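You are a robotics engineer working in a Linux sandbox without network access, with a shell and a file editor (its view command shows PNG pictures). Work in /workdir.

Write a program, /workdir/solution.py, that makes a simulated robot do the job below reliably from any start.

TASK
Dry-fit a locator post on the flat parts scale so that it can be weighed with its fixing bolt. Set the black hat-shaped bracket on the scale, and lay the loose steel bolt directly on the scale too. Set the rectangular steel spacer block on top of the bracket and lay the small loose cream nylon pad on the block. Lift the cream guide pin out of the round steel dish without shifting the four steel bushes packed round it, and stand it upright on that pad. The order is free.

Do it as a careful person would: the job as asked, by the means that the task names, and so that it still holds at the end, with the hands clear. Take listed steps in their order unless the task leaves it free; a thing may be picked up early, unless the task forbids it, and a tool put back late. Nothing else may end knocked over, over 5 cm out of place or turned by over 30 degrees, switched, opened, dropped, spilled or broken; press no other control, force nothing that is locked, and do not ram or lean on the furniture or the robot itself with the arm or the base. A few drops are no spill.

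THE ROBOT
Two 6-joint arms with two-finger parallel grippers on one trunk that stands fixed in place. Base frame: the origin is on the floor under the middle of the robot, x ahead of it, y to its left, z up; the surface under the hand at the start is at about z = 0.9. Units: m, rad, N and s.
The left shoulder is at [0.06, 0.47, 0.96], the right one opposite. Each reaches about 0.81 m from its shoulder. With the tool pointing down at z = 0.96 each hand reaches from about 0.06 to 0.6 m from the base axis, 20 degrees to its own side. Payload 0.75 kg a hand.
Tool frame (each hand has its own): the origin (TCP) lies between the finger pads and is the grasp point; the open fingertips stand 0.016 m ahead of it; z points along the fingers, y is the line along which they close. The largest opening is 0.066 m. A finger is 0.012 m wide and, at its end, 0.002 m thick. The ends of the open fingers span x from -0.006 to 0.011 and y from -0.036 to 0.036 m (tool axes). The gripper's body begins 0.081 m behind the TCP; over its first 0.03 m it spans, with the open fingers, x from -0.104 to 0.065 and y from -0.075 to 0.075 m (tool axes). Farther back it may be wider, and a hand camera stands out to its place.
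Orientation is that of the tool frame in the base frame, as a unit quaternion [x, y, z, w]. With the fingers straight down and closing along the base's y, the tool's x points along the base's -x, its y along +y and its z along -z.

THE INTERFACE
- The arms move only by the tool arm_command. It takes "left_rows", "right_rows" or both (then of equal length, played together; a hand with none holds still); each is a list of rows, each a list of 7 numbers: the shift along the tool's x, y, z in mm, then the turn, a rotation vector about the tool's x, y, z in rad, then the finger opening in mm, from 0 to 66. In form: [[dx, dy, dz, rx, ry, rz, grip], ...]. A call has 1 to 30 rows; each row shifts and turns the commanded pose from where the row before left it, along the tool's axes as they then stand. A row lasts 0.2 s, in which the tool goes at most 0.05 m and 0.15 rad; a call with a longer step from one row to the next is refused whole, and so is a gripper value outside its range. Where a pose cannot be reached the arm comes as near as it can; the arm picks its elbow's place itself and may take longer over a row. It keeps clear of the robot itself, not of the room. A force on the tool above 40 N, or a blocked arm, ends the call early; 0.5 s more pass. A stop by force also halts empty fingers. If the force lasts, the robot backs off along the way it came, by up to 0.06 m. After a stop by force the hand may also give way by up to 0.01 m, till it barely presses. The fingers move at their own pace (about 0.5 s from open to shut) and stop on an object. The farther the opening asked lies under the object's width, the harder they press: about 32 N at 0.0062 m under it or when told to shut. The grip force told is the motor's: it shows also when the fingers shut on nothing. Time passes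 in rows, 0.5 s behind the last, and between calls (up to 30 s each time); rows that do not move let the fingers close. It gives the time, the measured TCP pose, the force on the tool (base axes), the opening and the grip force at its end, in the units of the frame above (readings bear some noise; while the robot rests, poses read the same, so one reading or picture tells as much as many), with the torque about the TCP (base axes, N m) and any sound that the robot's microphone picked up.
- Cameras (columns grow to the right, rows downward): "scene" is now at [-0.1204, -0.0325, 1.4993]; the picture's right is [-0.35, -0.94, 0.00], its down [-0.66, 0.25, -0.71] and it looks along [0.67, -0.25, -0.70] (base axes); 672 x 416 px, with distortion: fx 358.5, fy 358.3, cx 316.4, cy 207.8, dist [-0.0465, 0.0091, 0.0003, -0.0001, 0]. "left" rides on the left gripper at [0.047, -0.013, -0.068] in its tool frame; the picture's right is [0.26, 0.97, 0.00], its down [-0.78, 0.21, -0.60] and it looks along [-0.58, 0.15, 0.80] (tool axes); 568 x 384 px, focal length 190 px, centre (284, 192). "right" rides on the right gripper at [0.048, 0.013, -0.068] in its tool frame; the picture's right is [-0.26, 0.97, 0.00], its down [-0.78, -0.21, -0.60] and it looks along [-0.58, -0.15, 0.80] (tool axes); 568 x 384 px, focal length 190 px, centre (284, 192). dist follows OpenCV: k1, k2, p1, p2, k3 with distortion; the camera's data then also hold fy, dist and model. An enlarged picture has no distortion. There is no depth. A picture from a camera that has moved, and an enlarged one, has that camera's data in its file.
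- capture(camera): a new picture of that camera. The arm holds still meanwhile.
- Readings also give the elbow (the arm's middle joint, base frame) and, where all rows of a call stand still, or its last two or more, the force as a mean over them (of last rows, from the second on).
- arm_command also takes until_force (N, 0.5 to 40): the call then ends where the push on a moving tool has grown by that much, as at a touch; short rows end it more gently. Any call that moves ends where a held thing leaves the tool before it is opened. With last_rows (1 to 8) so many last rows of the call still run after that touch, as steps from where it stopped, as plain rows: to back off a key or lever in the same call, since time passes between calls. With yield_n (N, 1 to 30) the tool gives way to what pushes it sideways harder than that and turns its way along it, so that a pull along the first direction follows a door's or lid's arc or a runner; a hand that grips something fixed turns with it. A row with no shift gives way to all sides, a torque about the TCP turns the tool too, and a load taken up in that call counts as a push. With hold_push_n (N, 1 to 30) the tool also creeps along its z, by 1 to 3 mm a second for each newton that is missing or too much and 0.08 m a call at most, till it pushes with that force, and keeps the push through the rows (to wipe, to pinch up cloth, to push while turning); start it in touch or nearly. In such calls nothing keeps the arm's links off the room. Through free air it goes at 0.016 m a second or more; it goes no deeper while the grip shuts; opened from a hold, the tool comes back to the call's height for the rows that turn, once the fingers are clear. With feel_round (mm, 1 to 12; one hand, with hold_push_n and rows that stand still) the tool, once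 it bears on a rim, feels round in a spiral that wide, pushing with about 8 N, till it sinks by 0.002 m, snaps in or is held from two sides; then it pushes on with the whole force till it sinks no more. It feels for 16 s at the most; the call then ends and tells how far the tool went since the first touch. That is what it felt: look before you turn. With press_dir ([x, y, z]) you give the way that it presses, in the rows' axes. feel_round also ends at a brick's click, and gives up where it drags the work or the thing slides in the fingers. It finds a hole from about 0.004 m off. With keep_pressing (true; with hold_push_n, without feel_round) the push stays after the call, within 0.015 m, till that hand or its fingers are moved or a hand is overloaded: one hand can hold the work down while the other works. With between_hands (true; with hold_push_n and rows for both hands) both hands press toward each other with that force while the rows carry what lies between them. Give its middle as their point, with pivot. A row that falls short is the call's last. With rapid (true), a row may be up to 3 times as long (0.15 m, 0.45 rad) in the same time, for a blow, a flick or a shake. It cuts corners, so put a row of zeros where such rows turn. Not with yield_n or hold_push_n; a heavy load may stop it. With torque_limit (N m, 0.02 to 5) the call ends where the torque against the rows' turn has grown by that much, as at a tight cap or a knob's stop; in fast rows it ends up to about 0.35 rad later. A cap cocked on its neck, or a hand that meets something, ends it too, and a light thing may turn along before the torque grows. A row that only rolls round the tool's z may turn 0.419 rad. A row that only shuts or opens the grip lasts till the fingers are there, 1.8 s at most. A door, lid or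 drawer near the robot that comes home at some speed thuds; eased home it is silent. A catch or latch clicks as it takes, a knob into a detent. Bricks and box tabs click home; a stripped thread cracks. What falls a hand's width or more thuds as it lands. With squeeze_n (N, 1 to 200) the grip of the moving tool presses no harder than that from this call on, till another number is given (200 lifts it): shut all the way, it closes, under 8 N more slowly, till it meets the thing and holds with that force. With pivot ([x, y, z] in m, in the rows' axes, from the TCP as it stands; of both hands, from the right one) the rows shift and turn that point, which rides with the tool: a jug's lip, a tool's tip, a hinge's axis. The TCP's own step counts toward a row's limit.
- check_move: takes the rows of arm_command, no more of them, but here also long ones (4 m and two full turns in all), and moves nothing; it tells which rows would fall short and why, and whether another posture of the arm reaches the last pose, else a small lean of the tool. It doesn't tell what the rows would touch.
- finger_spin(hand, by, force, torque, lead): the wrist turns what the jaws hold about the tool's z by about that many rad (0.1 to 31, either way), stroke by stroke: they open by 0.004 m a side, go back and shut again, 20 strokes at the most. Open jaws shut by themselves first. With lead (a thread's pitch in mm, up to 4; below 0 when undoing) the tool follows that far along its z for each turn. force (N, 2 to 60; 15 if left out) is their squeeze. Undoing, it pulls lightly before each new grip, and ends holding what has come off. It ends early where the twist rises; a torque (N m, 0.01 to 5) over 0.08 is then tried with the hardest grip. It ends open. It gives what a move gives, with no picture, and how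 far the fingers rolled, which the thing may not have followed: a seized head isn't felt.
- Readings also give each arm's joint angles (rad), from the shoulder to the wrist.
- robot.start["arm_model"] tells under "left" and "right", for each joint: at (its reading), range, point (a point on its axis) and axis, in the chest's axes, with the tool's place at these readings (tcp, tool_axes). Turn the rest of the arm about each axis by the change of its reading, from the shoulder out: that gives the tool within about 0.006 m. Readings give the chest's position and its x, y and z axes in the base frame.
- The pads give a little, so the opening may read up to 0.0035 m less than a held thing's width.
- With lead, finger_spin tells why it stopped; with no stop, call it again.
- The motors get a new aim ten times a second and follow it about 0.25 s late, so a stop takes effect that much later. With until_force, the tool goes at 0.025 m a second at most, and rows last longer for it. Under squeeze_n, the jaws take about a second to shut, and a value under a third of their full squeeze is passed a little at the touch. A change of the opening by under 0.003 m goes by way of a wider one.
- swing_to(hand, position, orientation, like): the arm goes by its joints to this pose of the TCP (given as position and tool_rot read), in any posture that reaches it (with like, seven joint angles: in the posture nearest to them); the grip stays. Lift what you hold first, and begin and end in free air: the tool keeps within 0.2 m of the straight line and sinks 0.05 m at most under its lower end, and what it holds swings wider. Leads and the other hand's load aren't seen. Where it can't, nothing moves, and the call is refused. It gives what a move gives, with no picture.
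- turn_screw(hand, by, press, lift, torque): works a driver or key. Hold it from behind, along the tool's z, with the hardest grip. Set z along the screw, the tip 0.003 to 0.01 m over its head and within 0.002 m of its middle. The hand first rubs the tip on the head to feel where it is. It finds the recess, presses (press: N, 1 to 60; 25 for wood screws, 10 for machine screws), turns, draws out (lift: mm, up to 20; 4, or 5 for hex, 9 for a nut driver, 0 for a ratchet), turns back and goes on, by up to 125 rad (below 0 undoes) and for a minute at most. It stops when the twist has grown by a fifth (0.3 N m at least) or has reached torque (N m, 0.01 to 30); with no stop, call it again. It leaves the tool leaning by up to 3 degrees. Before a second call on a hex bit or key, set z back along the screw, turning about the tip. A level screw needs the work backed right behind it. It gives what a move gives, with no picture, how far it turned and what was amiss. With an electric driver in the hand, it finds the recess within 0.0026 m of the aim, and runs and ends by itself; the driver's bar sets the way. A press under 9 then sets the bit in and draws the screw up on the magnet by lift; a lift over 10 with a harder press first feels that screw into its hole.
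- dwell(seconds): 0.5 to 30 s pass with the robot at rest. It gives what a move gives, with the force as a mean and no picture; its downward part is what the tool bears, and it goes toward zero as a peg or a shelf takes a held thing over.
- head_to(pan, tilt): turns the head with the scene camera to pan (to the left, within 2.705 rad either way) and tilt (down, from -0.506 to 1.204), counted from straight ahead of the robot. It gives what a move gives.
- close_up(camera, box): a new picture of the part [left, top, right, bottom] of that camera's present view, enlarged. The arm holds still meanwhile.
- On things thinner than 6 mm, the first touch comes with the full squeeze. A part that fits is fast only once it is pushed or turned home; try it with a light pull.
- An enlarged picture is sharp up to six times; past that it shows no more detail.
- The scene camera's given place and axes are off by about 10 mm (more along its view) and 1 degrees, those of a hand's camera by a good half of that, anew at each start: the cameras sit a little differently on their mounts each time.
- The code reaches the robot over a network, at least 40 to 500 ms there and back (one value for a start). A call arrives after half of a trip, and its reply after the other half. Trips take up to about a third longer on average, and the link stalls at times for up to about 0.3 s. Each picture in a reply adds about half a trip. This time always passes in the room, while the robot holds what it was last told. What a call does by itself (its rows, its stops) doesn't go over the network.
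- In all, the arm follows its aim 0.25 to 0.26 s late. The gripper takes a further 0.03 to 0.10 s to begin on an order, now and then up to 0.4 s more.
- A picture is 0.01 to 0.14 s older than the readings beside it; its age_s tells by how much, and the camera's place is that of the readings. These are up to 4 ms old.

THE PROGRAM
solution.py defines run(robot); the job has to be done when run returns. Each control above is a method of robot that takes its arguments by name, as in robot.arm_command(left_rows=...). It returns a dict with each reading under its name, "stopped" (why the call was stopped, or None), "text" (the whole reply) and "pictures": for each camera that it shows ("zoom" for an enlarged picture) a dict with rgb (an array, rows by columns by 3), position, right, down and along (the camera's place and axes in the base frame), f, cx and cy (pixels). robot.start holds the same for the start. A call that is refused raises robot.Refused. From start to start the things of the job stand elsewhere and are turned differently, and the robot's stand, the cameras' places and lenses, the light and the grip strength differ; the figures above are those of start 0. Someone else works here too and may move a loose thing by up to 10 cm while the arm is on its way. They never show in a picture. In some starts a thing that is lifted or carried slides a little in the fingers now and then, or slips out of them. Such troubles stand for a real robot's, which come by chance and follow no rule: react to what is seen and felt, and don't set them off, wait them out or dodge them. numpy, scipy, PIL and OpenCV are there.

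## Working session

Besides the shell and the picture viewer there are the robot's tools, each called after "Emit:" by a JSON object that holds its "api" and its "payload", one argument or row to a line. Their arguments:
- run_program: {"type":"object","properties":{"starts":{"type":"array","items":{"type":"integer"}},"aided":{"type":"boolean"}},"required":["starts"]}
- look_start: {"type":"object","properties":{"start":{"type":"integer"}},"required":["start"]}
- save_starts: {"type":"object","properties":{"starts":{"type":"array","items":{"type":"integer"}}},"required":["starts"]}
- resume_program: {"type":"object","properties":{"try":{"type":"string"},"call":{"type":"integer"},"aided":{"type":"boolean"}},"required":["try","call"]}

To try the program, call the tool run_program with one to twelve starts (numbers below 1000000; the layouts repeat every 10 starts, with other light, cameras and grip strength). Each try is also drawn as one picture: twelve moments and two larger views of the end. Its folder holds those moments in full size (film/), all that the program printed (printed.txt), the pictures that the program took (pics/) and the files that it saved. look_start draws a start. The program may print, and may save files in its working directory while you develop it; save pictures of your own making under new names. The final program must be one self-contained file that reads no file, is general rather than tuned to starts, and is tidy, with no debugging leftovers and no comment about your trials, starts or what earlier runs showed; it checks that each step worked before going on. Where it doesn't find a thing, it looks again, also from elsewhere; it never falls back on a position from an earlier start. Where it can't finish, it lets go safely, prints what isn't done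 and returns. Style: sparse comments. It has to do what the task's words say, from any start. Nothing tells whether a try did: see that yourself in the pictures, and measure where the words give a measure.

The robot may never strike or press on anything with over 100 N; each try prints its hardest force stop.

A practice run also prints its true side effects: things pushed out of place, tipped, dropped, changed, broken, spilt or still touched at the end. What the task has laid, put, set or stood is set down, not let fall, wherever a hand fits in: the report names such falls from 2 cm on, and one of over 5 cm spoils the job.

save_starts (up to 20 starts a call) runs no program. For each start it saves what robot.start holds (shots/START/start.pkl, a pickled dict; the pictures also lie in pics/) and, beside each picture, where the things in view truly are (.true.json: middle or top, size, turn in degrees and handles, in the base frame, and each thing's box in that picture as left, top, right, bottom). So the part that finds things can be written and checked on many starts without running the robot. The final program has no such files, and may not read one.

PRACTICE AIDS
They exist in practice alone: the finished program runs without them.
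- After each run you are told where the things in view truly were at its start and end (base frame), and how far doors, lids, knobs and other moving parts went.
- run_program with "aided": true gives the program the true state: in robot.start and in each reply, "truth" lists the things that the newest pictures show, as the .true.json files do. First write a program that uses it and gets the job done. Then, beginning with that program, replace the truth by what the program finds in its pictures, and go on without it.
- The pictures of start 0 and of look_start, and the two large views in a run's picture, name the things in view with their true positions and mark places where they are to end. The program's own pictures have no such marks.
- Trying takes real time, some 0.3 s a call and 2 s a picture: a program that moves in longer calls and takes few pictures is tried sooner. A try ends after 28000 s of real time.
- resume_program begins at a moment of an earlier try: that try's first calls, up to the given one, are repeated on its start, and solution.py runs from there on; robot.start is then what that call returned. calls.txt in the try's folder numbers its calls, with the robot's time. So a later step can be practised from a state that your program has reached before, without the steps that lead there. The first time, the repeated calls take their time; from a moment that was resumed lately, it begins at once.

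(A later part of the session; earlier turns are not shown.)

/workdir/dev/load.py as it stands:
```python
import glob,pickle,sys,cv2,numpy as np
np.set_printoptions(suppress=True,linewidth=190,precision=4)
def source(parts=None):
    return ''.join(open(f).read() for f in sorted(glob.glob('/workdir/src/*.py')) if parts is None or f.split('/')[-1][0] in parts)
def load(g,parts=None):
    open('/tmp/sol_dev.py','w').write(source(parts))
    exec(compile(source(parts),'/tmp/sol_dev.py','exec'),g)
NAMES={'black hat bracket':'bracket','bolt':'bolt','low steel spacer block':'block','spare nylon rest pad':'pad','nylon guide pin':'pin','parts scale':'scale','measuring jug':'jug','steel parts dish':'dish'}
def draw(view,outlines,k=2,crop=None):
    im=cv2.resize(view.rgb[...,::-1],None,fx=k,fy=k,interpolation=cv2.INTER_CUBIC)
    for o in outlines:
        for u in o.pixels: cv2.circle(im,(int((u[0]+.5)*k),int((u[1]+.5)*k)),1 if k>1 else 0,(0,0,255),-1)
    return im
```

```bash
cd /workdir && cat src/e_world.py src/d_arm.py
```

```text
# ---------------------------------------------------------------- the estimate of the scene

SHAPES = dict(scale=scale_shape(), dish=dish_shape(), pin=pin_shape(), post=post_shape(), bracket=bracket_shape(),
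              pad=box_shape((0.046, 0.06, 0.014), 0.0003), block=box_shape((0.04, 0.03, 0.016), 0.001),
              bolt=bolt_shape(), jug=jug_shape())
SLABS = ("block", "pad")
WEIGHTS = dict(bracket=0.9, bolt=0.4, block=1.5, pad=0.4, pin=1.2)

HEAD_ERROR = np.array([0.008, 0.008, 0.012, 0.014, 0.014, 0.014])
MOUNT_ERROR = np.array([0.0035, 0.0035, 0.008, 0.006, 0.006, 0.006])
# Six joint offsets, a twist of the tool and the height of the bench.
ARM_ERROR = np.r_[np.radians([0.8, 1.3, 1.8, 2.5, 1.8, 5.0]), [0.002] * 3, [0.008] * 3, 0.003]
SHAKE = np.array([0.0009] * 3 + [0.005] * 3)
# Shares of an outline that agree with a picture.
SEEN, LIKELY, SURE, CLEAR = 0.42, 0.5, 0.6, 0.72


def lying_flat(shift, turn):
    return np.array([shift, shift, 0.0002, 0.002, 0.002, turn])


def anyhow(shift, turn):
    return np.repeat([shift, turn], 3)


def sliding(shift, turn):
    return np.array([shift, 0.0003, shift, turn / 6, turn, turn / 6])


class World:
    """Where the things and the hands truly are, as far as the pictures have shown it."""

    def __init__(self, robot):
        self.robot = robot
        self.arms = [Arm(robot, side) for side in ("right", "left")]
        self.head = View(robot.start["pictures"]["scene"])
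        self.head_pose = None
        self.holders = {}
        self.looked_from = {}
        self.state = Filter()
        self.state.put("head", np.zeros(6), HEAD_ERROR)
        for arm in self.arms:
            self.state.put(arm, np.zeros(13), ARM_ERROR)
            self.state.put((arm, "shake"), np.zeros(6), SHAKE)

    def __contains__(self, name):
        return name in self.holders

    def held(self, arm):
        return next((name for name, holder in self.holders.items() if holder is arm), None)

    def loose(self):
        return [name for name, holder in self.holders.items() if holder is None]

    def place(self, name, dx=None):
        T, arm = self.state.get(name, dx), self.holders[name]
        return T if arm is None else self.tool(arm, dx) @ T

    def top(self, name):
        T = self.place(name)
        return T[2, 3] + SHAPES[name].depth(T[:3, :3])

    def bottom(self, name):
        return 2 * self.place(name)[2, 3] - self.top(name)

    def tool(self, arm, dx=None):
        error = self.state.get(arm, dx)
        T = arm.pose(arm.q + error[:6]) @ twist(error[6:12] + self.state.get((arm, "shake"), dx))
        return shifted(T, error[12] * UP)

    def goal(self, arm, T):
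        """The joint readings at which the tool truly stands at T."""
        error = self.state.get(arm)
        T = shifted(T, -error[12] * UP) @ inv(twist(error[6:12] + self.state.get((arm, "shake"))))
        return arm.joints(T) - error[:6]

    def camera(self, view, dx=None):
        if view.arm:
            return self.tool(view.arm, dx) @ view.arm.eye
        return view.told @ twist(self.state.get("head", dx))

    def screens(self, view):
        back, found = inv(self.camera(view)), []
        for arm in self.arms:
            T = self.tool(arm)
            margin = 0.0015 if arm is view.arm else 0.012
            found += [(shape, back @ T @ pose((0, side * arm.opening / 2, 0)), margin)
                      for shape, side in zip(FINGER_SCREENS, SIDES)]
            if arm is not view.arm:
                found += [(PALM_SCREEN, back @ T, margin), (FOREARM_SCREEN, back @ arm.forearm(arm.q), 0.025)]
        return found

    def turn_head(self, pan, tilt):
        if self.head_pose != (pan, tilt):
            self.robot.head_to(pan=pan, tilt=tilt)
            self.head_pose = (pan, tilt)
            self.head = View(self.robot.capture(camera="scene")["pictures"]["scene"])
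            self.state.fade("head", 1.0, HEAD_ERROR / 4)

    def head_view(self, point, spread):
        """An enlarged view of the point; spread is the tangent of half its width."""
        size = np.array([self.head.width, self.head.height])
        half = size * spread * self.head.focal[0] / size[0]
        middle = self.head.pixels(apply(inv(self.camera(self.head)), point)).clip(half, size - half)
        box = np.r_[middle - half, middle + half].round().astype(int).tolist()
        return View(self.robot.close_up(camera="scene", box=box)["pictures"]["zoom"])

    def hand_view(self, arm):
        view = View(self.robot.capture(camera=arm.side)["pictures"][arm.side], arm)
        T = view.told @ inv(arm.told_eye)
        arm.q = arm.joints(T)
        step = inv(self.looked_from.get(arm, T)) @ T
        keep = np.exp(-(norm(step[:3, 3]) + 0.2 * norm(rotvec(step[:3, :3])) + 0.005) / 0.12)
        self.state.values[arm, "shake"] = keep * self.state.get((arm, "shake"))
        self.state.fade((arm, "shake"), keep, SHAKE * np.sqrt(1 - keep * keep))
        self.looked_from[arm] = T
        return view

    def fit_eye(self, view):
        """Find how the hand's camera sits, from the outlines of the open fingers."""
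        arm = view.arm
        fingers = np.array([pose((0, side * arm.opening / 2, 0)) for side in SIDES])
        fit = Fit(view, FINGER_EDGES, lambda dx: inv(arm.told_eye @ twist(dx)) @ fingers, np.diag(MOUNT_ERROR))
        if not (fit.agreement > 0.55).all():
            return False
        arm.eye = arm.told_eye @ twist(fit.shift)
        return True

    def observe(self, view, names=None, least=SEEN):
        """Fit the known things to a view and take in what agrees; gives each one's agreement, nan if unclear."""
        back, screens = inv(self.camera(view)), self.screens(view)
        agreement = collections.defaultdict(lambda: np.nan)
        near = [name for name in self.holders if name != "jug"
                and view.shows(apply(back @ self.place(name), SHAPES[name].points)).any()]
        names = [name for name in near if names is None or name in names]
        while names:
            def layout(dx):
                return inv(self.camera(view, dx)) @ np.array([self.place(name, dx) for name in names])

            others = [(SHAPES[name], back @ self.place(name), 0.002) for name in near if name not in names]
            fit = Fit(view, [SHAPES[name] for name in names], layout, self.state.root(), screens + others)
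            for name, outline, share in zip(names, fit.outlines, fit.agreement):
                agreement[name] = share if share >= least or outline.length > 4 * Fit.SHORTEST else np.nan
            if not (fit.agreement < least).any():
                self.state.accept(fit.shift, fit.covariance())
                break
            names.pop(np.nanargmin(fit.agreement))
        return agreement

    def track(self, view, names):
        """Observe. A named thing that agrees poorly may have moved, so it is also sought farther off."""
        for name in names:
            self.loosen(name, sliding(0.002, 0.05) if self.holders[name] else lying_flat(0.001, 0.015))
        before = self.state.copy()
        agreement = self.observe(view)
        for name in names:
            for sigma in [sliding(0.008, 0.3)] if self.holders[name] else [lying_flat(0.015, 0.25), anyhow(0.006, 0.2)]:
                if agreement[name] < CLEAR:
                    kept, self.state = self.state, before.copy()
                    self.loosen(name, sigma)
                    loosened = self.state.copy()
                    other = self.observe(view)
                    if other[name] > max(agreement[name] + 0.18, LIKELY):
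                        agreement, before = other, loosened
                    else:
                        self.state = kept
        return agreement

    def loosen(self, name, sigma):
        self.state.fade(name, 1.0, sigma)

    def suppose(self, name, view, T, sigma):
        """Enter a thing that a view seems to show at T; its place errs as the view's camera does."""
        seen = apply(inv(self.camera(view)), T[:3, 3])

        def along_ray(dx):
            camera = self.camera(view, dx)
            ray = camera[:3, :3] @ seen
            return pose(camera[:3, 3] + ray * (T[2, 3] - camera[2, 3]) / ray[2], T[:3, :3])

        self.state.derive(name, along_ray, sigma)
        self.holders[name] = None

    def forget(self, name):
        arm = self.holders.pop(name, None)
        if arm:
            arm.load = 0.0

    def take(self, arm, name):
        """The fingers have shut on the thing: they centre it, and may square a slab that lay askew."""
        R = self.tool(arm)[:3, :3].T @ self.place(name)[:3, :3]
        axis = R[:, abs(R[1]).argmax()]
        turn = np.cross(axis, (0, np.sign(axis[1]), 0)) / 2 * (name in SLABS)

        def in_hand(dx):
            T = inv(self.tool(arm, dx)) @ self.place(name, dx)
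            return nudged(T, np.r_[0, -T[1, 3], 0, turn])

        self.state.derive(name, in_hand, anyhow(0.0015 + 0.02 * norm(turn), 0.03 + norm(turn)))
        self.holders[name], arm.load = arm, WEIGHTS[name]

    def set_down(self, name, rest, sigma):
        """The thing has come to lie with the height and tilt of rest, under where it was held."""
        held = self.place(name)

        def settled(dx):
            T = self.place(name, dx)
            turn = rotvec(T[:3, :3] @ held[:3, :3].T)[2]
            return pose((*T[:2, 3], rest[2, 3]), rot(z=turn) @ rest[:3, :3])

        self.state.derive(name, settled, sigma)
        self.forget(name)
        self.holders[name] = None


# ---------------------------------------------------------------- arms

UPPER_ARM, LOWER_ARM, HAND = 0.3059, 0.3, 0.2
LONGEST = 0.6
JOINT_STOPS = np.array([(-3.04, -1.8, 0.22, -3.04, 0.05, -3.04), (3.04, 1.21, 3.09, 3.04, 2.185, 3.04)])
JOINT_RANGE = JOINT_STOPS + np.outer((1, -1), (0.05, 0.1, 0.12, 0.4, 0.11, 0.22))


class Arm:
    """One arm as its motors tell it: kinematics, and moves that allow for the joints' friction."""

    def __init__(self, robot, side):
        self.robot, self.side = robot, side
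        self.shoulder = np.array(robot.start["chest position"]) + (0.06, 0.47 if side == "left" else -0.47, 0)
        self.note(robot.start)
        self.told_eye = inv(self.pose(self.q)) @ View(robot.start["pictures"][side]).told
        self.eye = self.told_eye
        self.sightings = 0
        self.aim = None
        self.grip = WIDEST
        self.load = 0.0
        self.bias = np.zeros((2, 6))

    def forearm(self, q):
        upper = 1.375 - q[1]
        lower = upper - q[2] + 0.196
        reach = UPPER_ARM * np.cos(upper) + LOWER_ARM * np.cos(lower)
        rise = UPPER_ARM * np.sin(upper) + LOWER_ARM * np.sin(lower)
        return pose(self.shoulder + (reach * np.cos(q[0]), reach * np.sin(q[0]), rise), rot(z=q[0]) @ rot(y=-lower))

    def pose(self, q):
        T = self.forearm(q)
        R = T[:3, :3] @ rot(x=q[3]) @ rot(y=q[4]) @ rot(x=q[5]) @ rot(y=np.pi / 2)
        return pose(T[:3, 3] + HAND * R[:, 2], R)

    def wrist(self, T):
        return T[..., :3, 3] - HAND * T[..., :3, 2] - self.shoulder

    def joints(self, T):
        x, y, z = np.moveaxis(self.wrist(T), -1, 0)
        span, turn, rise = np.sqrt(x * x + y * y + z * z), np.arctan2(y, x), np.arctan2(z, np.hypot(x, y))
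        upper, lower = (rise + sign * np.arccos(((a * a + span * span - b * b) / (2 * a * span)).clip(-1, 1))
                        for sign, a, b in ((1, UPPER_ARM, LOWER_ARM), (-1, LOWER_ARM, UPPER_ARM)))
        ahead = np.stack([np.cos(turn) * np.cos(lower), np.sin(turn) * np.cos(lower), np.sin(lower)], -1)
        left = np.stack([-np.sin(turn), np.cos(turn), 0 * turn], -1)
        M = np.stack([ahead, left, np.cross(ahead, left)], -2) @ T[..., :3, :3]
        return np.stack([turn, 1.375 - upper, upper - lower + 0.196, np.arctan2(M[..., 1, 2], -M[..., 2, 2]),
                         np.arccos(M[..., 0, 2].clip(-1, 1)), np.arctan2(M[..., 0, 1], -M[..., 0, 0])], -1)

    def strain(self, T):
        """A cost that grows towards the limits of reach and is infinite past them."""
        q, span = self.joints(T), norm(self.wrist(T))
        excess = ((span - 0.56) / 0.03, (0.27 - span) / 0.06, (0.7 - q[..., 4]) / 0.35, (q[..., 4] - 1.8) / 0.3,
                  (abs(q[..., 3]) - 0.8) / 0.8, (abs(q[..., 5]) - 1.4) / 1.2)
        inside = (span < LONGEST) & (span > 0.17) & ((q > JOINT_RANGE[0]) & (q < JOINT_RANGE[1])).all(-1)
        return np.where(inside, (np.clip(excess, 0, None) ** 2).sum(0), np.inf)

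    def note(self, reply):
        R = Rotation.from_quat(reply[self.side + "_tool_rot"]).as_matrix()
        self.q = self.joints(pose(reply[self.side + "_position"], R))
        self.opening = reply[self.side + "_opening"]
        self.posture = list(reply[self.side + "_joint angles"])

    def call(self, control, **arguments):
        try:
            reply = getattr(self.robot, control)(**arguments)
        except self.robot.Refused as refusal:
            raise Trouble(f"the {self.side} arm refused: {refusal}")
        self.note(reply)
        if reply["stopped"] or "out of reach" in reply["text"]:
            self.aim = None
            raise Trouble(f"the {self.side} arm stopped: {reply['stopped'] or 'out of reach'}")

    def play(self, steps, **options):
        rows = [[*map(float, np.r_[1000 * T[:3, 3], rotvec(T[:3, :3]), 1000 * self.grip])] for T in steps]
        for i in range(0, len(rows), 30):
            self.call("arm_command", **{self.side + "_rows": rows[i:i + 30]}, **options)

    def swing(self, T):
        """The one move to an absolute pose; after it the commanded pose is known."""
        self.call("swing_to", hand=self.side, position=T[:3, 3].tolist(), like=self.posture,
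                  orientation=Rotation.from_matrix(T[:3, :3]).as_quat().tolist())
        self.aim = self.joints(T)

    def upright_steps(self, rise, count):
        return [pose(rise * self.pose(self.q)[2, :3])] * count

    def back_off(self):
        """Rise from wherever the command was left, and learn it again."""
        with contextlib.suppress(Trouble):
            self.play(self.upright_steps(0.008, 5))
        self.swing(self.pose(self.q.clip(*JOINT_RANGE)))
        self.bias[:] = 0

    def let_go(self):
        """Lower what the fingers hold till it touches, and open them."""
        self.aim = None
        with contextlib.suppress(Trouble):
            self.play(self.upright_steps(-0.005, 60), until_force=25)
        self.fingers(self.opening + 2 * SPARE)
        self.back_off()

    def gripping(self):
        return self.grip == 0 and self.opening > 0.004

    def fingers(self, opening, squeeze=200):
        self.grip = min(opening, WIDEST)
        self.play([np.eye(4)] * 2, squeeze_n=squeeze)

    def lag(self, q, way):
        """How far the command must lead the joints to turn them the given way, or to rest them (0)."""
        out = norm(self.forearm(q)[:2, 3] - self.shoulder[:2]) - 0.3
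        sag = np.array([0, -0.0165 - 0.077 * out - 0.004 * self.load, 0.001, 0, -0.004, 0])
        friction = np.array([0.0027, 0.0185 + 0.018 * out, 0.006, 0.004, 0.004, 0.004])
        return sag + way * friction + self.bias[0] + way * self.bias[1]

    def drive(self, path, paces, free=True):
        """Go through the joint angles of path at the paces, in metres a row. Free moves teach the lag."""
        aims, at, way = [self.aim], self.q, np.zeros(6)
        for q in path:
            moves = abs(q - at) > 0.001
            way = np.where(moves, np.sign(q - at), way)
            aims += [np.where(moves, end + self.lag(end, way), aims[-1]) for end in (at, q)]
            at = np.where(moves, q, at)
        paces = np.repeat(paces, 2)
        # Taking up a joint's slack moves nothing, so it need not be slow.
        paces[::2] = paces[::2].clip(0.012)
        moves = np.array([untwist(step) for step in self.steps(aims)])
        rows = np.maximum(norm(moves[:, :3]) / paces, norm(moves[:, 3:]) / (5 * paces).clip(0, 0.085))
        marks = np.r_[0, np.cumsum(rows + 1e-9)]
        t = np.linspace(0, 1, int(1.1 * marks[-1]) + 3)
        t = marks[-1] * (t - 0.4 * np.sin(2 * np.pi * t) / (2 * np.pi))
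        aims = np.transpose([np.interp(t, marks, joint) for joint in np.transpose(aims)])
        # Joints left under strain would creep on.
        rest = np.where(way == 0, self.aim, at + self.lag(at, 0))
        self.play(self.steps([*aims, aims[-1], aims[-1], rest]))
        self.aim = rest.clip(*JOINT_STOPS)
        if norm(self.pose(self.q)[:3, 3] - self.pose(at)[:3, 3]) > 0.03:
            self.aim = None
            raise Trouble(f"the {self.side} arm did not get where it was sent")
        if free:
            miss = abs(way) * (at - self.q).clip(-0.012, 0.012)
            self.bias = (self.bias + (0.5 * miss, 0.15 * way * miss)).clip(-0.02, 0.02)

    def steps(self, aims):
        poses = [self.pose(aim.clip(*JOINT_STOPS)) for aim in aims]
        return [inv(a) @ b for a, b in zip(poses, poses[1:])]
```

```bash
cd /workdir && cat src/g_plan.py dev/t19.py dev/faults.py
```

```text
# ---------------------------------------------------------------- planning

SUPPORT = dict(bracket="scale", bolt="scale", block="bracket", pad="block", pin="pad")
PITCHES = np.radians([-40, -25, -12, 0, 12, 22, 32, 40, 46, 51, 58, 65])
SKEWS = (0, -0.1, 0.1, -0.22, 0.22, -0.35, 0.35, -0.47, 0.47)
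Grasp = collections.namedtuple("Grasp", "hold width opening cost")


def hover(T, share=1.0):
    """T drawn back along the fingers and raised."""
    away = np.array(T)
    away[..., :3, 3] += share * (0.046 * UP - 0.035 * T[..., :3, 2])
    return away


def crowding(gap):
    return np.inf if gap < 0.0005 else 2.5 * (max(0.018 - gap, 0) / 0.015) ** 2 + 8000 * max(0.003 - gap, 0)


def fingers_cloud(opening):
    return np.vstack([cloud + (0, side * opening / 2, 0) for cloud, side in zip(FINGER_CLOUDS, SIDES)])


def grips(name, T):
    """Ways to pinch a thing that lies at T: (closing line, point, its depth in the fingers, width, cost)."""
    R, size = T[:3, :3], 2 * SHAPES[name].half
    if name in ("pin", "bolt"):
        axis, width, depth = (R[:, 2], 0.036, 0.006) if name == "pin" else (R[:, 0], 0.0096, 0.012)
        if abs(axis[2]) > 0.8:
            return [(R @ level(ring(1, 24), 0)[i], T[:3, 3] + 0.014 * UP, depth, width, 0) for i in range(12)]
        point = apply(T, (0, 0, 0.004) if name == "pin" else (-0.006, 0, -0.0015))
        return [(unit(np.cross(axis, UP)), point, depth, width, 0)]
    if name == "bracket" and R[2, 2] > 0.8:
        return [(R[:, 1], apply(T, (0, 0, 0.0075)), 0.008, size[1], 0),
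                (R[:, 0], apply(T, (0, 0, 0.0055)), 0.0095, 0.0485, 3)]
    return [(R[:, i], T[:3, 3] + max(SHAPES[name].depth(R) - 0.009, 0) * UP, 0.01, size[i], 2 * (size[i] > 0.055))
            for i in range(3) if abs(R[2, i]) < 0.5 and size[i] < 0.061]


class Planner:
    """Chooses how to grip a thing, where to put it and which way to go."""

    def __init__(self, world):
        self.world = world
        self.random = np.random.default_rng(0)

    def gap(self, arm, T, opening, target=None, floor=None):
        """The least room round the arm at T. The fingers may touch the target and come near the floor."""
        world = self.world
        fingers = apply(T, fingers_cloud(opening))
        if floor is None and world.held(arm):
            name = world.held(arm)
            fingers = np.r_[fingers, apply(T @ world.state.get(name), SHAPES[name].cloud())]
        body = np.r_[apply(T, PALM_CLOUD), apply(arm.forearm(arm.joints(T)), FOREARM_CLOUD)]
        both = np.r_[body, fingers]
        gaps = [(both if floor is None else body)[:, 2].min() - BENCH]
        for name in world.loose():
            near = name == target or floor is not None and world.top(name) < floor + 0.003
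            gaps.append(SHAPES[name].distance(apply(inv(world.place(name)), body if near else both)).min())
        return min(gaps)

    def room(self, arm, T, opening, name, floor):
        return crowding(min(self.gap(arm, hover(T, share), opening, name, floor) for share in (0, 0.3, 0.6, 1)))

    def grasps(self, arm, name, doubt):
        """The best ways for the arm to grip the thing; doubt stirs the costs, so that a retry goes another way."""
        world, found = self.world, []
        T, floor = world.place(name), world.bottom(name)
        tips = fingers_cloud(0.0)
        # At the end of its reach the hand may have to take a slab askew, or near its edge.
        skews = SKEWS if name in SLABS else (0,)
        for (line, point, depth, width, cost), skew in itertools.product(grips(name, T), skews):
            chord = width / np.cos(skew) + 0.016 * abs(np.tan(skew))
            if chord > 0.0625:
                continue
            leeway = SHAPES[name].half[:2].sum() - width / 2 * (1 + abs(np.tan(skew))) - 0.009
            backs = (0, leeway / 2, leeway) if name == "pad" and abs(T[2, 2]) > 0.9 else (0,)
            for side, back, pitch in itertools.product(SIDES, backs, PITCHES):
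                y = rot(z=skew) @ line * side
                z = unit(y[2] * y - UP)
                R = np.c_[np.cross(y, z), y, z]
                ahead = rot(z=-skew) @ R[:, 0] * -np.sign(pitch)
                R = R @ rot(y=-pitch)
                grasp = pose(point - back * ahead - depth * R[:, 2], R)
                lowest = apply(grasp, tips)[:, 2].min()
                grasp[2, 3] += max(floor + (0.0025 if width > 0.02 else 0.0015) - lowest, 0)
                total = cost + 0.6 * (pitch - 0.3) ** 2 + 8 * abs(skew) + 110 * back + 400 * max(chord - 0.06, 0)
                found.append((grasp, width, min(chord + 2 * SPARE, WIDEST), total))
        if not found:
            return []
        poses = np.array([grasp[0] for grasp in found])
        costs = np.array([grasp[3] for grasp in found]) + np.maximum(arm.strain(poses), arm.strain(hover(poses)))
        costs += doubt * self.random.random(len(costs))
        chosen = []
        for i in np.argsort(costs)[:np.isfinite(costs).sum()][:600]:
            grasp, width, opening, _ = found[i]
            cost = costs[i] + self.room(arm, grasp, opening, name, floor)
            if np.isfinite(cost):
                chosen.append(Grasp(inv(T) @ grasp, width, opening, cost))
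            if sum(other.cost < costs[i] + 2 for other in chosen) >= 50:
                break
        return sorted(chosen, key=lambda grasp: grasp.cost)[:50]

    def seat(self, support):
        """A level frame on top of the support, or on the bench if there is none."""
        if support is None:
            return pose(BENCH * UP)
        T = self.world.place(support)
        middle = apply(T, (*PAN_MIDDLE, 0)) if support == "scale" else T[:3, 3]
        if support == "pad":
            middle = (middle + 2 * self.world.place("block")[:3, 3]) / 3
        return pose((*middle[:2], self.world.top(support)), rot(z=heading(T[:, 0])))

    def in_place(self, name):
        support = SUPPORT[name]
        T = inv(self.seat(support)) @ self.world.place(name)
        if abs(T[2, 3] - SHAPES[name].half[2]) > 0.004 or abs(T[2, 2]) < 0.97 and name != "bolt":
            return False
        if support == "scale":
            return (abs(apply(T, SHAPES[name].cloud())[:, :2]) < PAN_HALF + 0.003).all()
        return norm(T[:2, 3]) < 0.01

    def spots(self, name, support):
        """Where the thing may end, in the frame of its seat, and what speaks against each place."""
        world, shape, seat = self.world, SHAPES[name], self.seat(support)
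        flips = (rot(), rot(x=np.pi)) if name in SLABS else (rot(),)
        middles = lattice((-0.05, 0.05), (-0.06, 0.06), (0, 0), 0.01) if support == "scale" else np.zeros((1, 3))
        footprint = lattice(*np.c_[-shape.half, shape.half][:2], (0, 0), 0.012)
        neighbours = [other for other in world.loose() if other != name and world.bottom(other) > seat[2, 3] - 0.005]
        for middle, turn, flip in itertools.product(middles, range(24), flips):
            spot = pose(middle + shape.half * UP, rot(z=turn * np.pi / 12) @ flip)
            cost = 0.0 if turn % 6 == 0 or name == "pin" else 0.3 if support == "scale" else 2.0
            if support == "scale":
                points = apply(spot, footprint)
                margins = np.r_[PAN_HALF - points[:, :2].max(0), PAN_HALF + points[:, :2].min(0)]
                if margins.min() < 0.006:
                    continue
                cost += (max(0.016 - margins.min(), 0) / 0.01) ** 2
                for other in neighbours:
                    cost += crowding(SHAPES[other].distance(apply(inv(world.place(other)) @ seat, points)).min() / 2)
                if name == "bracket":
                    # Leave room for the bolt, and stay within reach of the arm that will bring the pin.
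                    far = norm(apply(seat, middle)[:2] - world.arms[1].shoulder[:2])
                    cost += (max(0.062 - margins.max(), 0) / 0.008) ** 2 + (max(far - 0.65, 0) / 0.04) ** 2
                    cost += 8 * norm(middle)
            yield spot, cost

    def spare_spots(self, name):
        """Free places on the bench where the thing can wait: upright, or else with its top towards the robot."""
        world, shape = self.world, SHAPES[name]
        others = [other for other in world.loose() if other != name]
        for middle in lattice((0.35, 0.55), (-0.44, 0.36), (BENCH, BENCH), 0.04):
            low = [middle + 0.01 * UP]
            gap = min(SHAPES[other].distance(apply(inv(world.place(other)), low))[0] for other in others)
            cost = crowding((gap - norm(shape.half[:2])) / 2) + 10 * norm(middle - world.place(name)[:3, 3])
            for (unusual, (R, _)), turn in itertools.product(enumerate(RESTS[name][:2]), range(12)):
                R = rot(z=turn * np.pi / 6) @ R
                yield pose((*middle[:2], shape.depth(R)), R), cost + 5 * unusual + 3 * R[0, 2]

    def placing(self, arm, name, support, grasps):
        """The cheapest grasp and spot together: (cost, grasp, spot), or None."""
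        spots = self.spots(name, support) if support else self.spare_spots(name)
        spots = sorted((spot for spot in spots if np.isfinite(spot[1])), key=lambda spot: spot[1])[:2000]
        if not grasps or not spots:
            return None
        seat, (spots, costs) = self.seat(support), map(np.array, zip(*spots))
        tools = (seat @ spots)[:, None] @ np.array([grasp.hold for grasp in grasps])
        costs = costs[:, None] + [grasp.cost for grasp in grasps]
        costs += np.maximum(arm.strain(tools), arm.strain(hover(tools, 0.7)))
        costs[tools[..., 2, 2] > -0.3] = np.inf
        best = (np.inf, None, None)
        for index in np.argsort(costs, None)[:400]:
            i, j = np.unravel_index(index, costs.shape)
            if costs[i, j] >= best[0]:
                break
            cost = costs[i, j] + self.room(arm, tools[i, j], grasps[j].opening, name, seat[2, 3])
            if cost < best[0]:
                best = (cost, grasps[j], spots[i])
        return best if np.isfinite(best[0]) else None

    def transfer(self, name, support, doubt):
        """The best arm and grasp, and where they bring the thing: onto the support, or else aside for a new grip."""
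        grasps = {arm: self.grasps(arm, name, doubt) for arm in self.world.arms}
        for target in dict.fromkeys((support, None)):
            plans = [(self.placing(arm, name, target, grasps[arm]), arm) for arm in grasps]
            plans = [(plan[0], arm, plan[1], target) for plan, arm in plans if plan]
            if plans:
                return min(plans, key=lambda plan: plan[0])[1:]
        return None

    def raised(self, arm, T, z):
        T = shifted(T, max(z - T[2, 3], 0) * UP)
        wrist = arm.wrist(T)
        over = norm(wrist[:2]) - np.sqrt(max((LONGEST - 0.002) ** 2 - wrist[2] ** 2, 0.01))
        return shifted(T, -max(over, 0) * unit(wrist * (1, 1, 0)))

    def climb(self, arm, T, z):
        """Joint angles that lead straight up from T, as nearly as their ranges allow."""
        path = np.array([T] + straight(T, self.raised(arm, T, z)))
        return np.unwrap(arm.joints(path), axis=0).clip(*JOINT_RANGE)

    def route(self, arm, goal):
        """Tool poses that lead up, across and down to the goal, as low as is safe, and the room at each."""
        start, best = self.world.tool(arm), (np.inf,)
        ends = [(T[:3, 3], self.gap(arm, T, arm.opening) - 0.002) for T in (start, goal)]
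        for rise in (0, 0.015, 0.03, 0.05, 0.08, 0.12, 0.16, 0.2):
            z = max(start[2, 3], goal[2, 3]) + rise
            up, down = self.climb(arm, start, z), self.climb(arm, goal, z)[::-1]
            count = int(abs(down[0] - up[-1]) @ (20, 16, 12, 4, 8, 3)) + 2
            path = [arm.pose(q) for q in (*up[1:-1], *np.linspace(up[-1], down[0], count), *down[1:])]
            gaps = np.array([self.gap(arm, T, arm.opening) for T in path])
            wanted = [min(0.016, *(gap + 0.3 * norm(T[:2, 3] - at[:2]) for at, gap in ends)) for T in path]
            lack = (wanted - gaps).max()
            if lack < best[0] - 0.001:
                best = (lack, path, gaps)
            if lack <= 0:
                break
        if best[0] > 0.013:
            raise Trouble(f"the {arm.side} hand finds no clear way")
        return best[1:]


def straight(start, end, step=0.012):
    move = np.r_[end[:3, 3] - start[:3, 3], rotvec(end[:3, :3] @ start[:3, :3].T)]
    count = int(max(norm(move[:3]) / step, norm(move[3:]) / 0.1)) + 1
    return [nudged(start, move * (i + 1) / count) for i in range(count)]


"""search offline on logged head pictures. t19.py RUN... (first survey)  |  t19.py RUN:CALL:name,name (state at CALL, pictures after it)"""
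import sys,time,json,pickle,glob,cv2,numpy as np
sys.path.insert(0,'/workdir/dev')
from load import *
import replay as RP
def views(g,log,a,b):
    out=[];head=None
    for i in range(a,min(b,len(log))):
        n,k,r=log[i]
        if n=='head_to' and (k['pan'],k['tilt'])!=(-0.22,0.76): break
        if n=='close_up':
            p=r['pictures']['zoom']; out.append((i,g['View'](dict(p,rgb=cv2.imdecode(p['rgb'],1))),r.get('truth')))
    return out
def patch(g,w,vs):
    def head_view(point,spread):
        wide=spread>.4
        c=[(v.off_centre(g['apply'](g['inv'](w.camera(v)),point))+(0 if (v.focal[0]<900)==wide else .35),i,v) for i,v,_ in vs]
        return min(c,key=lambda x:x[:2])[2]
    w.head_view=head_view
def spy(g,s,w,out):
    c=s.confirm
    def confirm(name,view):
        a=c(name,view); T=w.place(name); out.append(f"{name[:3]} {a:.2f}"+(f"@{(1000*T[:3,3]).round().astype(int)}z{T[2,2]:.2f}" if VERBOSE else '')); return a
    s.confirm=confirm
def first(run):
    g={}; load(g); log=pickle.load(open(run+'/log.pkl','rb'))
    class R: start=log[0][2]
    w=g['World'](R); s=g['Search'](w); end=next(i for i,l in enumerate(log) if l[0]=='arm_command')
    patch(g,w,views(g,log,0,end)); out=[]; spy(g,s,w,out); t0=time.time()
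    s.complete(list(g['THINGS']))
    lay=int(run.split('start')[1])%10
    tr=json.load(open(glob.glob(f'shots/{lay}/pics/*scene*.true.json')[0])); tr=tr if isinstance(tr,list) else tr['things']; tr={NAMES[t['name']]:t for t in tr if t['name'] in NAMES}
    e0=w.place('scale')[:2,3]-tr['scale']['centre'][:2]; bad=[]
    for n in ('scale','bracket','pad','block','bolt'):
        if n not in w: bad.append(n+' missing'); continue
        T=w.place(n); e=np.linalg.norm(T[:2,3]-tr[n]['centre'][:2]-e0); per=360 if n in('bolt','scale') else 180
        a=(np.degrees(g['heading'](T[:,0]))-tr[n]['yaw']+90*(n=='scale')+per/2)%per-per/2
        if e>.012 or abs(a)>8 or T[2,2]<.98: bad.append(f'{n} {1000*e:.0f}mm {a:.0f}deg z{T[2,2]:.2f}')
    return f"{run[5:]} {time.time()-t0:.0f}s {' '.join(out)} {'BAD '+str(bad) if bad else ''}"
def later(spec):
    run,call,names=spec.split(':'); call=int(call)
    g={}; load(g); log=pickle.load(open(run+'/log.pkl','rb'))
    class R: start=log[0][2]
    w=g['World'](R); s=g['Search'](w); end=next(i for i,l in enumerate(log) if l[0]=='arm_command')
    patch(g,w,views(g,log,0,end)); s.complete(['scale','dish'])
    vs=views(g,log,call,call+45); patch(g,w,vs); tr={}
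    for i,v,t in vs: tr.update({NAMES[x['name']]:x for x in t if x['name'] in NAMES})
    e0=np.r_[w.place('scale')[:2,3]-tr['scale']['centre'][:2],0] if 'scale' in tr else np.r_[w.place('scale')[:2,3]-[t for t in log[0][2]['truth'] if t['name']=='parts scale'][0]['centre'][:2],0]
    for n in g['PARTS']:
        if n not in names.split(',') and n in tr: w.state.put(n,g['pose'](tr[n]['centre']+e0,g['rot'](z=np.radians(tr[n]['yaw']))),g['lying_flat'](.002,.02)); w.holders[n]=None
    out=[]; spy(g,s,w,out); t0=time.time(); s.complete(names.split(','))
    return f"{spec} {time.time()-t0:.0f}s\n {' '.join(out)}\n "+' '.join(f"{n}: err {(1000*(w.place(n)[:3,3]-tr[n]['centre']-e0)).round()} true {tr[n]['centre']} tilt {tr[n].get('tilt')}" if n in w else f'{n} missing' for n in names.split(','))
VERBOSE=':' in sys.argv[1]
if __name__=='__main__':
    from multiprocessing import Pool
    with Pool(3) as p:
        for r in p.imap(later if VERBOSE else first,sys.argv[1:]): print(r,flush=True)


# ======== DEV FAULTS (aided runs only): chosen by layout
_BX={.371:0,.47:1,.453:2,.551:3,.545:4,.556:5,.485:6,.469:7,.5:8,.534:9}
_F={'n':collections.Counter()}
def _layout():
    if 'lay' not in _F:
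        t=[t for t in _G['log'].start['truth'] if t['name']=='black hat bracket'][0]['centre']
        _F['lay']=_BX[min(_BX,key=lambda x:abs(x-t[0]))]
    return _F['lay']
def _once(k,n=1):
    _F['n'][k]+=1; return _F['n'][k]<=n
_find=Search.find
def _f_find(self,name,views):
    if _layout()==0 and name in('bolt','pad','pin') and views[0].arm is None: return
    _find(self,name,views)
Search.find=_f_find
_trf=Planner.transfer
def _f_tr(self,name,support,doubt):
    if _layout()==2 and name in('block','pin') and _once('aside'+name): support=None
    return _trf(self,name,support,doubt)
Planner.transfer=_f_tr
_put=Job.put
_DROP={3:('pin',.45),4:('pin',.8),5:('pin',.12),7:('block',.9),8:('pad',.9),9:('pin',.0),6:('bracket',.8)}
def _f_put(self,name,support):
    w=self.world; arm=w.holders[name]
    if _layout()==2 and name=='bolt' and _once('letgo',2): raise Trouble('injected')
    n,share=_DROP.get(_layout(),(None,0))
    if name==n and _once('drop'):
        T=w.tool(arm); d=self.planner.seat(support)[:3,3]-w.place(name)[:3,3]
        z=max(.012,self.planner.seat(support)[2,3]+.016-w.bottom(name))
        self.glide(arm,shifted(T,z*UP),NEAR)
        if share: self.travel(arm,self.planner.raised(arm,shifted(T,share*d*(1,1,0)+z*UP),0))
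        arm.fingers(arm.opening+.012); arm.fingers(.066); arm.grip=0.0; arm.aim=None
        raise Trouble('injected drop')
    return _put(self,name,support)
Job.put=_f_put
```

```bash
cd /workdir && cat src/a_geometry.py src/c_filter.py
```

```text
"""Dry-fit a locator post on the parts scale, and lay its bolt beside it.

Edge models of the things are fitted to the pictures. One Kalman filter holds the things' poses and
the errors of the head camera and of both arms; the hands are steered by its estimate.
"""
import collections
import contextlib
import itertools

import cv2
import numpy as np
from scipy.ndimage import minimum_filter1d
from scipy.spatial import ConvexHull, KDTree
from scipy.spatial.transform import Rotation

BENCH = 0.9
WORKSPACE = np.array([(0.22, -0.7), (0.82, 0.5)])
UP = np.array([0.0, 0.0, 1.0])


class Trouble(Exception):
    """A step did not work."""


class Shifted(Trouble):
    """A thing was seen to have moved, so the step must be planned anew."""


# ---------------------------------------------------------------- geometry

def norm(v):
    return np.linalg.norm(v, axis=-1)


def unit(v):
    return v / (norm(v)[..., None] + 1e-12)


def rot(x=0.0, y=0.0, z=0.0):
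    return cv2.Rodrigues(np.array([x, y, z], float))[0]


def rotvec(R):
    return Rotation.from_matrix(R).as_rotvec()


def pose(p=(0, 0, 0), R=None):
    T = np.eye(4)
    T[:3, 3] = p
    if R is not None:
        T[:3, :3] = R
    return T


def inv(T):
    return pose(-T[:3, :3].T @ T[:3, 3], T[:3, :3].T)


def apply(T, points):
    return np.asarray(points, float) @ T[:3, :3].T + T[:3, 3]


def twist(v):
    return pose(v[:3], rot(*v[3:]))


def untwist(T):
    return np.r_[T[:3, 3], rotvec(T[:3, :3])]


def nudged(T, v):
    """T shifted, and turned about its own origin, in its parent's axes."""
    return pose(T[:3, 3] + v[:3], rot(*v[3:]) @ T[:3, :3])


def shifted(T, d):
    return pose(T[:3, 3] + d, T[:3, :3])


def heading(v):
    return np.arctan2(v[1], v[0])


def tool_axes(yaw, pitch):
    """Fingers down, then leant by pitch so that they point towards yaw."""
    return rot(z=yaw) @ rot(y=np.pi - pitch)


def ring(radius, n, centre=(0, 0)):
    a = np.arange(n) * 2 * np.pi / n
    return np.c_[centre[0] + radius * np.cos(a), centre[1] + radius * np.sin(a)]


def rectangle(length, width, radius=0.0, centre=(0, 0)):
    corners = []
    for k, signs in enumerate(((1, 1), (-1, 1), (-1, -1), (1, -1))):
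        middle = np.array(signs) * (length / 2 - radius, width / 2 - radius) + centre
        for a in np.linspace(k, k + 1, 6 if radius else 1) * np.pi / 2:
            corners.append(middle + radius * np.array([np.cos(a), np.sin(a)]))
    return np.array(corners)


def level(outline, z):
    return np.c_[outline, np.full(len(outline), z)]


def lattice(xs, ys, zs, step=1.0):
    """Points that fill a box; its corners alone if no step is given."""
    axes = [np.linspace(a, b, int(np.ceil(abs(b - a) / step)) + 1) for a, b in (xs, ys, zs)]
    return np.array(list(itertools.product(*axes)))


# ---------------------------------------------------------------- shapes

class Shape:
    """Points along a body's edges, the convex solids that hide what is behind it, and its bounds."""

    def __init__(self, size=(0, 0, 0), rounding=0.0, step=0.002):
        self.half = np.array(size, float) / 2
        self.rounding = rounding
        self.step = step
        self.points, self.tangents, self.faces = np.zeros((0, 3)), np.zeros((0, 3)), np.zeros((0, 2, 3))
        self.smooth = np.zeros(0, bool)
        self.solids = []
        self.foot = self.halo = None
        self.round = False

    def edge(self, a, b, face1, face2, smooth=False):
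        n = max(1, round(norm(b - a) / self.step))
        self.points = np.r_[self.points, a + np.outer((np.arange(n) + 0.5) / n, b - a)]
        self.tangents = np.r_[self.tangents, [unit(b - a)] * n]
        self.faces = np.r_[self.faces, [[face1, face2]] * n]
        self.smooth = np.r_[self.smooth, [smooth] * n]

    def solid(self, *corners):
        corners = np.vstack(corners)
        middle = corners.mean(0)
        planes = np.unique(ConvexHull(corners).equations.round(7), axis=0)
        self.solids.append((planes, middle, norm(corners - middle).max()))

    def prism(self, outline, z0, z1, axes=np.eye(3), ends=(0, 1), sides=True, solid=True):
        rims = [level(outline, z) @ axes.T for z in (z0, z1)]
        walls = unit(np.cross(np.roll(rims[0], -1, 0) - rims[0], axes[:, 2]))
        for i in range(len(outline)):
            for end in ends:
                self.edge(rims[end][i - 1], rims[end][i], walls[i - 1], axes[:, 2] * (2 * end - 1))
            if sides:
                self.edge(rims[0][i], rims[1][i], walls[i - 1], walls[i], walls[i - 1] @ walls[i] > 0.8)
        if solid:
            self.solid(*rims)

    def turned(self, profile, n=48):
        rims = [level(ring(radius, n), z) for radius, z in profile]
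        for low, high in zip(rims, rims[1:]):
            walls = unit(np.cross(np.roll(low, -1, 0) - low, high - low))
            for i in range(n):
                self.edge(low[i], high[i], walls[i - 1], walls[i], True)
                for rim, end, face in ((low, rims[0], -UP), (high, rims[-1], UP)):
                    if rim is end:
                        self.edge(rim[i - 1], rim[i], walls[i - 1], face)
        self.solid(*(rim[::3] for rim in rims))

    def marking(self, outline, z):
        corners = level(outline, z)
        for i in range(len(corners)):
            self.edge(corners[i - 1], corners[i], UP, UP)

    def seen_from(self, eye):
        a, b = np.einsum("ij,ikj->ki", unit(eye - self.points), self.faces)
        k = np.flatnonzero(np.where(self.smooth, a * b <= 0, np.maximum(a, b) > 0.05))
        return k[~self.hides(eye, self.points[k], -0.0006)]

    def hides(self, eye, points, margin):
        hidden = np.zeros(len(points), bool)
        rays, lengths = unit(eye - points), norm(eye - points)
        for planes, middle, radius in self.solids:
            along = np.clip(((middle - points) * rays).sum(1), 0, lengths)
            k = np.flatnonzero(norm(points + along[:, None] * rays - middle) < radius + 2 * abs(margin))
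            if len(k):
                rate = rays[k] @ planes[:, :3].T + 1e-12
                cut = (margin - points[k] @ planes[:, :3].T - planes[:, 3]) / rate
                enters = np.where(rate < 0, cut, 0).max(1).clip(0)
                leaves = np.minimum(np.where(rate > 0, cut, 9).min(1), lengths[k])
                hidden[k[enters < leaves]] = True
        return hidden

    def distance(self, points):
        """Signed distance from the bounds: a box with rounded upright edges, a foot, and a halo to be avoided."""
        q = abs(points) - self.half + (self.rounding, self.rounding, 0)
        side = norm(q[:, :2].clip(0)) + q[:, :2].max(1).clip(None, 0) - self.rounding
        gap = np.hypot(side.clip(0), q[:, 2].clip(0)) + np.maximum(side, q[:, 2]).clip(None, 0)
        if self.foot:
            gap = np.minimum(gap, self.foot.distance(points + self.half * UP))
        if self.halo:
            wide = self.halo.distance(points)
            gap = np.minimum(gap, np.maximum(wide, 0.003 + 0.06 * wide))
        return gap

    def cloud(self):
        return lattice(*np.c_[-self.half, self.half], step=0.015)

    def depth(self, R):
        """How far the body reaches below its middle when it is turned by R."""
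        flat = self.half - (self.rounding, self.rounding, 0)
        return abs(R[2]) @ flat + self.rounding * norm(R[2, :2])


def box_shape(size, bevel):
    shape = Shape(size)
    shape.prism(rectangle(size[0] - bevel, size[1] - bevel), 0.0007 - size[2] / 2, size[2] / 2 - 0.0007)
    return shape


def bracket_shape():
    shape = Shape((0.09, 0.044, 0.022))
    side = np.array([(0.0196, 0.0087), (0.0243, -0.011), (0.0452, -0.011),
                     (0.0452, -0.009), (0.0263, -0.009), (0.0216, 0.0107)])
    profile = np.r_[side, side[::-1] * (-1, 1)]
    axes = rot(x=np.pi / 2)
    shape.prism(profile, -0.022, 0.022, axes, solid=False)
    for piece in ((1, 2, 3, 4), (0, 1, 4, 5), (0, 5, 6, 11), (6, 7, 10, 11), (7, 8, 9, 10)):
        shape.solid(*(level(profile[list(piece)], z) @ axes.T for z in (-0.022, 0.022)))
    for x in (-0.036, 0.036):
        shape.marking(ring(0.0064, 6, (x, 0)), -0.0047)
        shape.marking(ring(0.0027, 6, (x, 0)), -0.0047)
    return shape


def bolt_shape():
    """A hex bolt as it lies: the head towards -x, the tip sunk to the ground."""
    shape = Shape((0.057, 0.0194, 0.017))
    axes = rot(y=np.pi / 2 + 0.066) @ rot(z=np.pi / 2)
    shape.prism(ring(0.0097, 6, (0, -0.0013)), -0.028, -0.022, axes)
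    shape.prism(ring(0.0048, 24, (0, -0.0013)), -0.022, 0.028, axes, ends=(1,))
    return shape


def pin_shape():
    shape = Shape((0.036, 0.036, 0.11), 0.018)
    shape.turned(PIN_PROFILE)
    shape.marking(ring(0.005, 12), 0.055)
    shape.round = True
    return shape


def post_shape():
    """One of the bench's fixed posts."""
    shape = Shape((0.039, 0.039, 0.16), 0.0195, step=0.003)
    shape.turned(np.add(PIN_PROFILE, (0, 0.025)), 36)
    shape.prism(ring(0.018, 32), -0.068, -0.03, ends=())
    shape.prism(rectangle(0.03, 0.07), -0.08, -0.068)
    shape.marking(ring(0.005, 12), 0.08)
    shape.foot = Shape((0.03, 0.07, 0.032))
    return shape


def scale_shape():
    shape = Shape((0.22, 0.17, 0.018), 0.019, step=0.003)
    shape.prism(rectangle(0.218, 0.168, 0.019), -0.005, 0.0085, ends=(1,), sides=False)
    shape.marking(rectangle(0.024, 0.06, centre=(0.0872, 0)), 0.0085)
    shape.marking(ring(0.0096, 16, TARE), 0.0105)
    return shape


def dish_shape():
    shape = Shape((0.15, 0.15, 0.044), 0.075, step=0.003)
    shape.marking(ring(0.0747, 96), 0.0192)
    for centre in ring(0.038, 4):
        shape.prism(ring(0.016, 12, centre), -0.008, 0.022, ends=(1,), sides=False)
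        shape.marking(ring(0.005, 12, centre), 0.022)
    return shape


def jug_shape():
    """The clear jug; its handle may point any way."""
    shape = Shape((0.13, 0.13, 0.145), 0.065)
    shape.halo = Shape((0.226, 0.226, 0.145), 0.113)
    return shape


def finger_shape(side):
    shape = Shape(step=0.001)
    tip = np.array([(0.0049, 0), (0.0049, 0.0017), (-0.0049, 0.0017), (-0.0049, 0)])
    root = np.array([(0.0211, 0.0053), (0.0172, 0.028), (-0.0172, 0.028), (-0.0263, 0.0059)])
    tip, root = level(tip * (1, side), 0.016), level(root * (1, side), -0.044)
    walls = unit(np.cross(np.roll(root, -1, 0) - root, root - tip))
    walls *= np.sign((walls * (root - root.mean(0))).sum(1))[:, None]
    for i, share in enumerate((0.95, 0.65, 0.95, 0.95)):
        shape.edge(tip[i], tip[i] + (root[i] - tip[i]) * share, walls[i - 1], walls[i], True)
        shape.edge(tip[i], tip[(i + 1) % 4], walls[i], UP, True)
    return shape


def finger_points(side, sections):
    return np.array([(x, side * y, z) for z, back, front, inner, outer in sections
                     for x in (-back, (front - back) / 2, front) for y in (inner, outer)])


def finger_screen(side):
    shape = Shape()
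    shape.solid(finger_points(side, WEDGE))
    shape.solid(finger_points(side, KNUCKLE))
    return shape


def boxes_screen(boxes):
    shape = Shape()
    for box in boxes:
        shape.solid(lattice(*box))
    return shape


TARE = (0.0857, 0.0548)
PAN_MIDDLE, PAN_HALF = np.array([-0.018, 0.0]), np.array([0.07, 0.073])
PIN_PROFILE = ((0.018, -0.055), (0.018, 0.037), (0.0171, 0.0445), (0.0148, 0.0505), (0.011, 0.055))
PIN_SEAT = 0.014
WIDEST, SPARE = 0.066, 0.011

# Finger sections: z, reach to -x and to +x, inner and outer y.
WEDGE = np.linspace((0.016, 0.005, 0.005, 0.0, 0.0017), (-0.044, 0.026, 0.0225, 0.005, 0.0285), 9)
KNUCKLE = np.array([(-0.030, 0.021, 0.018, 0.004, 0.023), (-0.042, 0.026, 0.027, 0.005, 0.032),
                    (-0.052, 0.030, 0.028, 0.005, 0.033), (-0.068, 0.030, 0.024, 0.006, 0.033),
                    (-0.085, 0.030, 0.020, 0.006, 0.033)])
# The rail, the camera, the mount opposite it and the wrist, in the tool's axes.
PALM = [((-0.03, 0.03), (-0.076, 0.076), (-0.112, -0.074)), ((0.036, 0.065), (-0.025, 0.025), (-0.09, -0.072)),
        ((-0.106, -0.03), (-0.025, 0.025), (-0.158, -0.092)), ((-0.032, 0.032), (-0.04, 0.04), (-0.225, -0.112))]
FOREARM = [((-0.3, 0.02), (-0.035, 0.035), (-0.04, 0.04))]

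SIDES = (-1, 1)
FINGER_EDGES = [finger_shape(side) for side in SIDES]
FINGER_SCREENS = [finger_screen(side) for side in SIDES]
FINGER_CLOUDS = [finger_points(side, np.r_[WEDGE, KNUCKLE]) for side in SIDES]
PALM_SCREEN, FOREARM_SCREEN = boxes_screen(PALM), boxes_screen(FOREARM)
PALM_CLOUD = np.vstack([lattice(*box, step=0.03) for box in PALM])
FOREARM_CLOUD = lattice(*FOREARM[0], step=0.04)


# ---------------------------------------------------------------- filter

class Filter:
    """Named vectors and poses with one joint covariance; dx stands for a change of them all."""

    def __init__(self):
        self.values, self.slots, self.P = {}, {}, np.zeros((0, 0))

    def get(self, name, dx=None):
        value = self.values[name]
        if dx is None:
            return value
        return nudged(value, dx[self.slots[name]]) if value.ndim == 2 else value + dx[self.slots[name]]

    def put(self, name, value, sigma):
        if name not in self.slots:
            self.slots[name] = slice(len(self.P), len(self.P) + len(sigma))
            self.P = np.pad(self.P, (0, len(sigma)))
        self.values[name] = np.array(value, float)
        self.fade(name, 0.0, sigma)

    def fade(self, name, keep, sigma):
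        slot = self.slots[name]
        self.P[slot] *= keep
        self.P[:, slot] *= keep
        self.P[slot, slot] += np.diag(np.square(sigma))

    def derive(self, name, function, sigma):
        """Replace a pose by function(dx), keeping how it depends on all the rest."""
        if name not in self.slots:
            self.put(name, np.eye(4), np.zeros(6))
        change = np.eye(len(self.P))
        T = function(0 * change[0])
        moved = np.array([function(step) for step in 1e-6 * change])
        turned = moved[:, :3, :3] @ T[:3, :3].T
        change[self.slots[name]] = np.c_[moved[:, :3, 3] - T[:3, 3], turned[:, (2, 0, 1), (1, 2, 0)]].T / 1e-6
        self.P = change @ self.P @ change.T
        self.values[name] = T
        self.fade(name, 1.0, sigma)

    def root(self):
        variances, axes = np.linalg.eigh(self.P)
        return (axes * np.sqrt(variances.clip(0)))[:, variances > 1e-12]

    def accept(self, dx, P):
        self.values = {name: self.get(name, dx) for name in self.values}
        self.P = P

    def copy(self):
        other = Filter()
        other.values, other.slots, other.P = dict(self.values), dict(self.slots), self.P.copy()
        return other
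```

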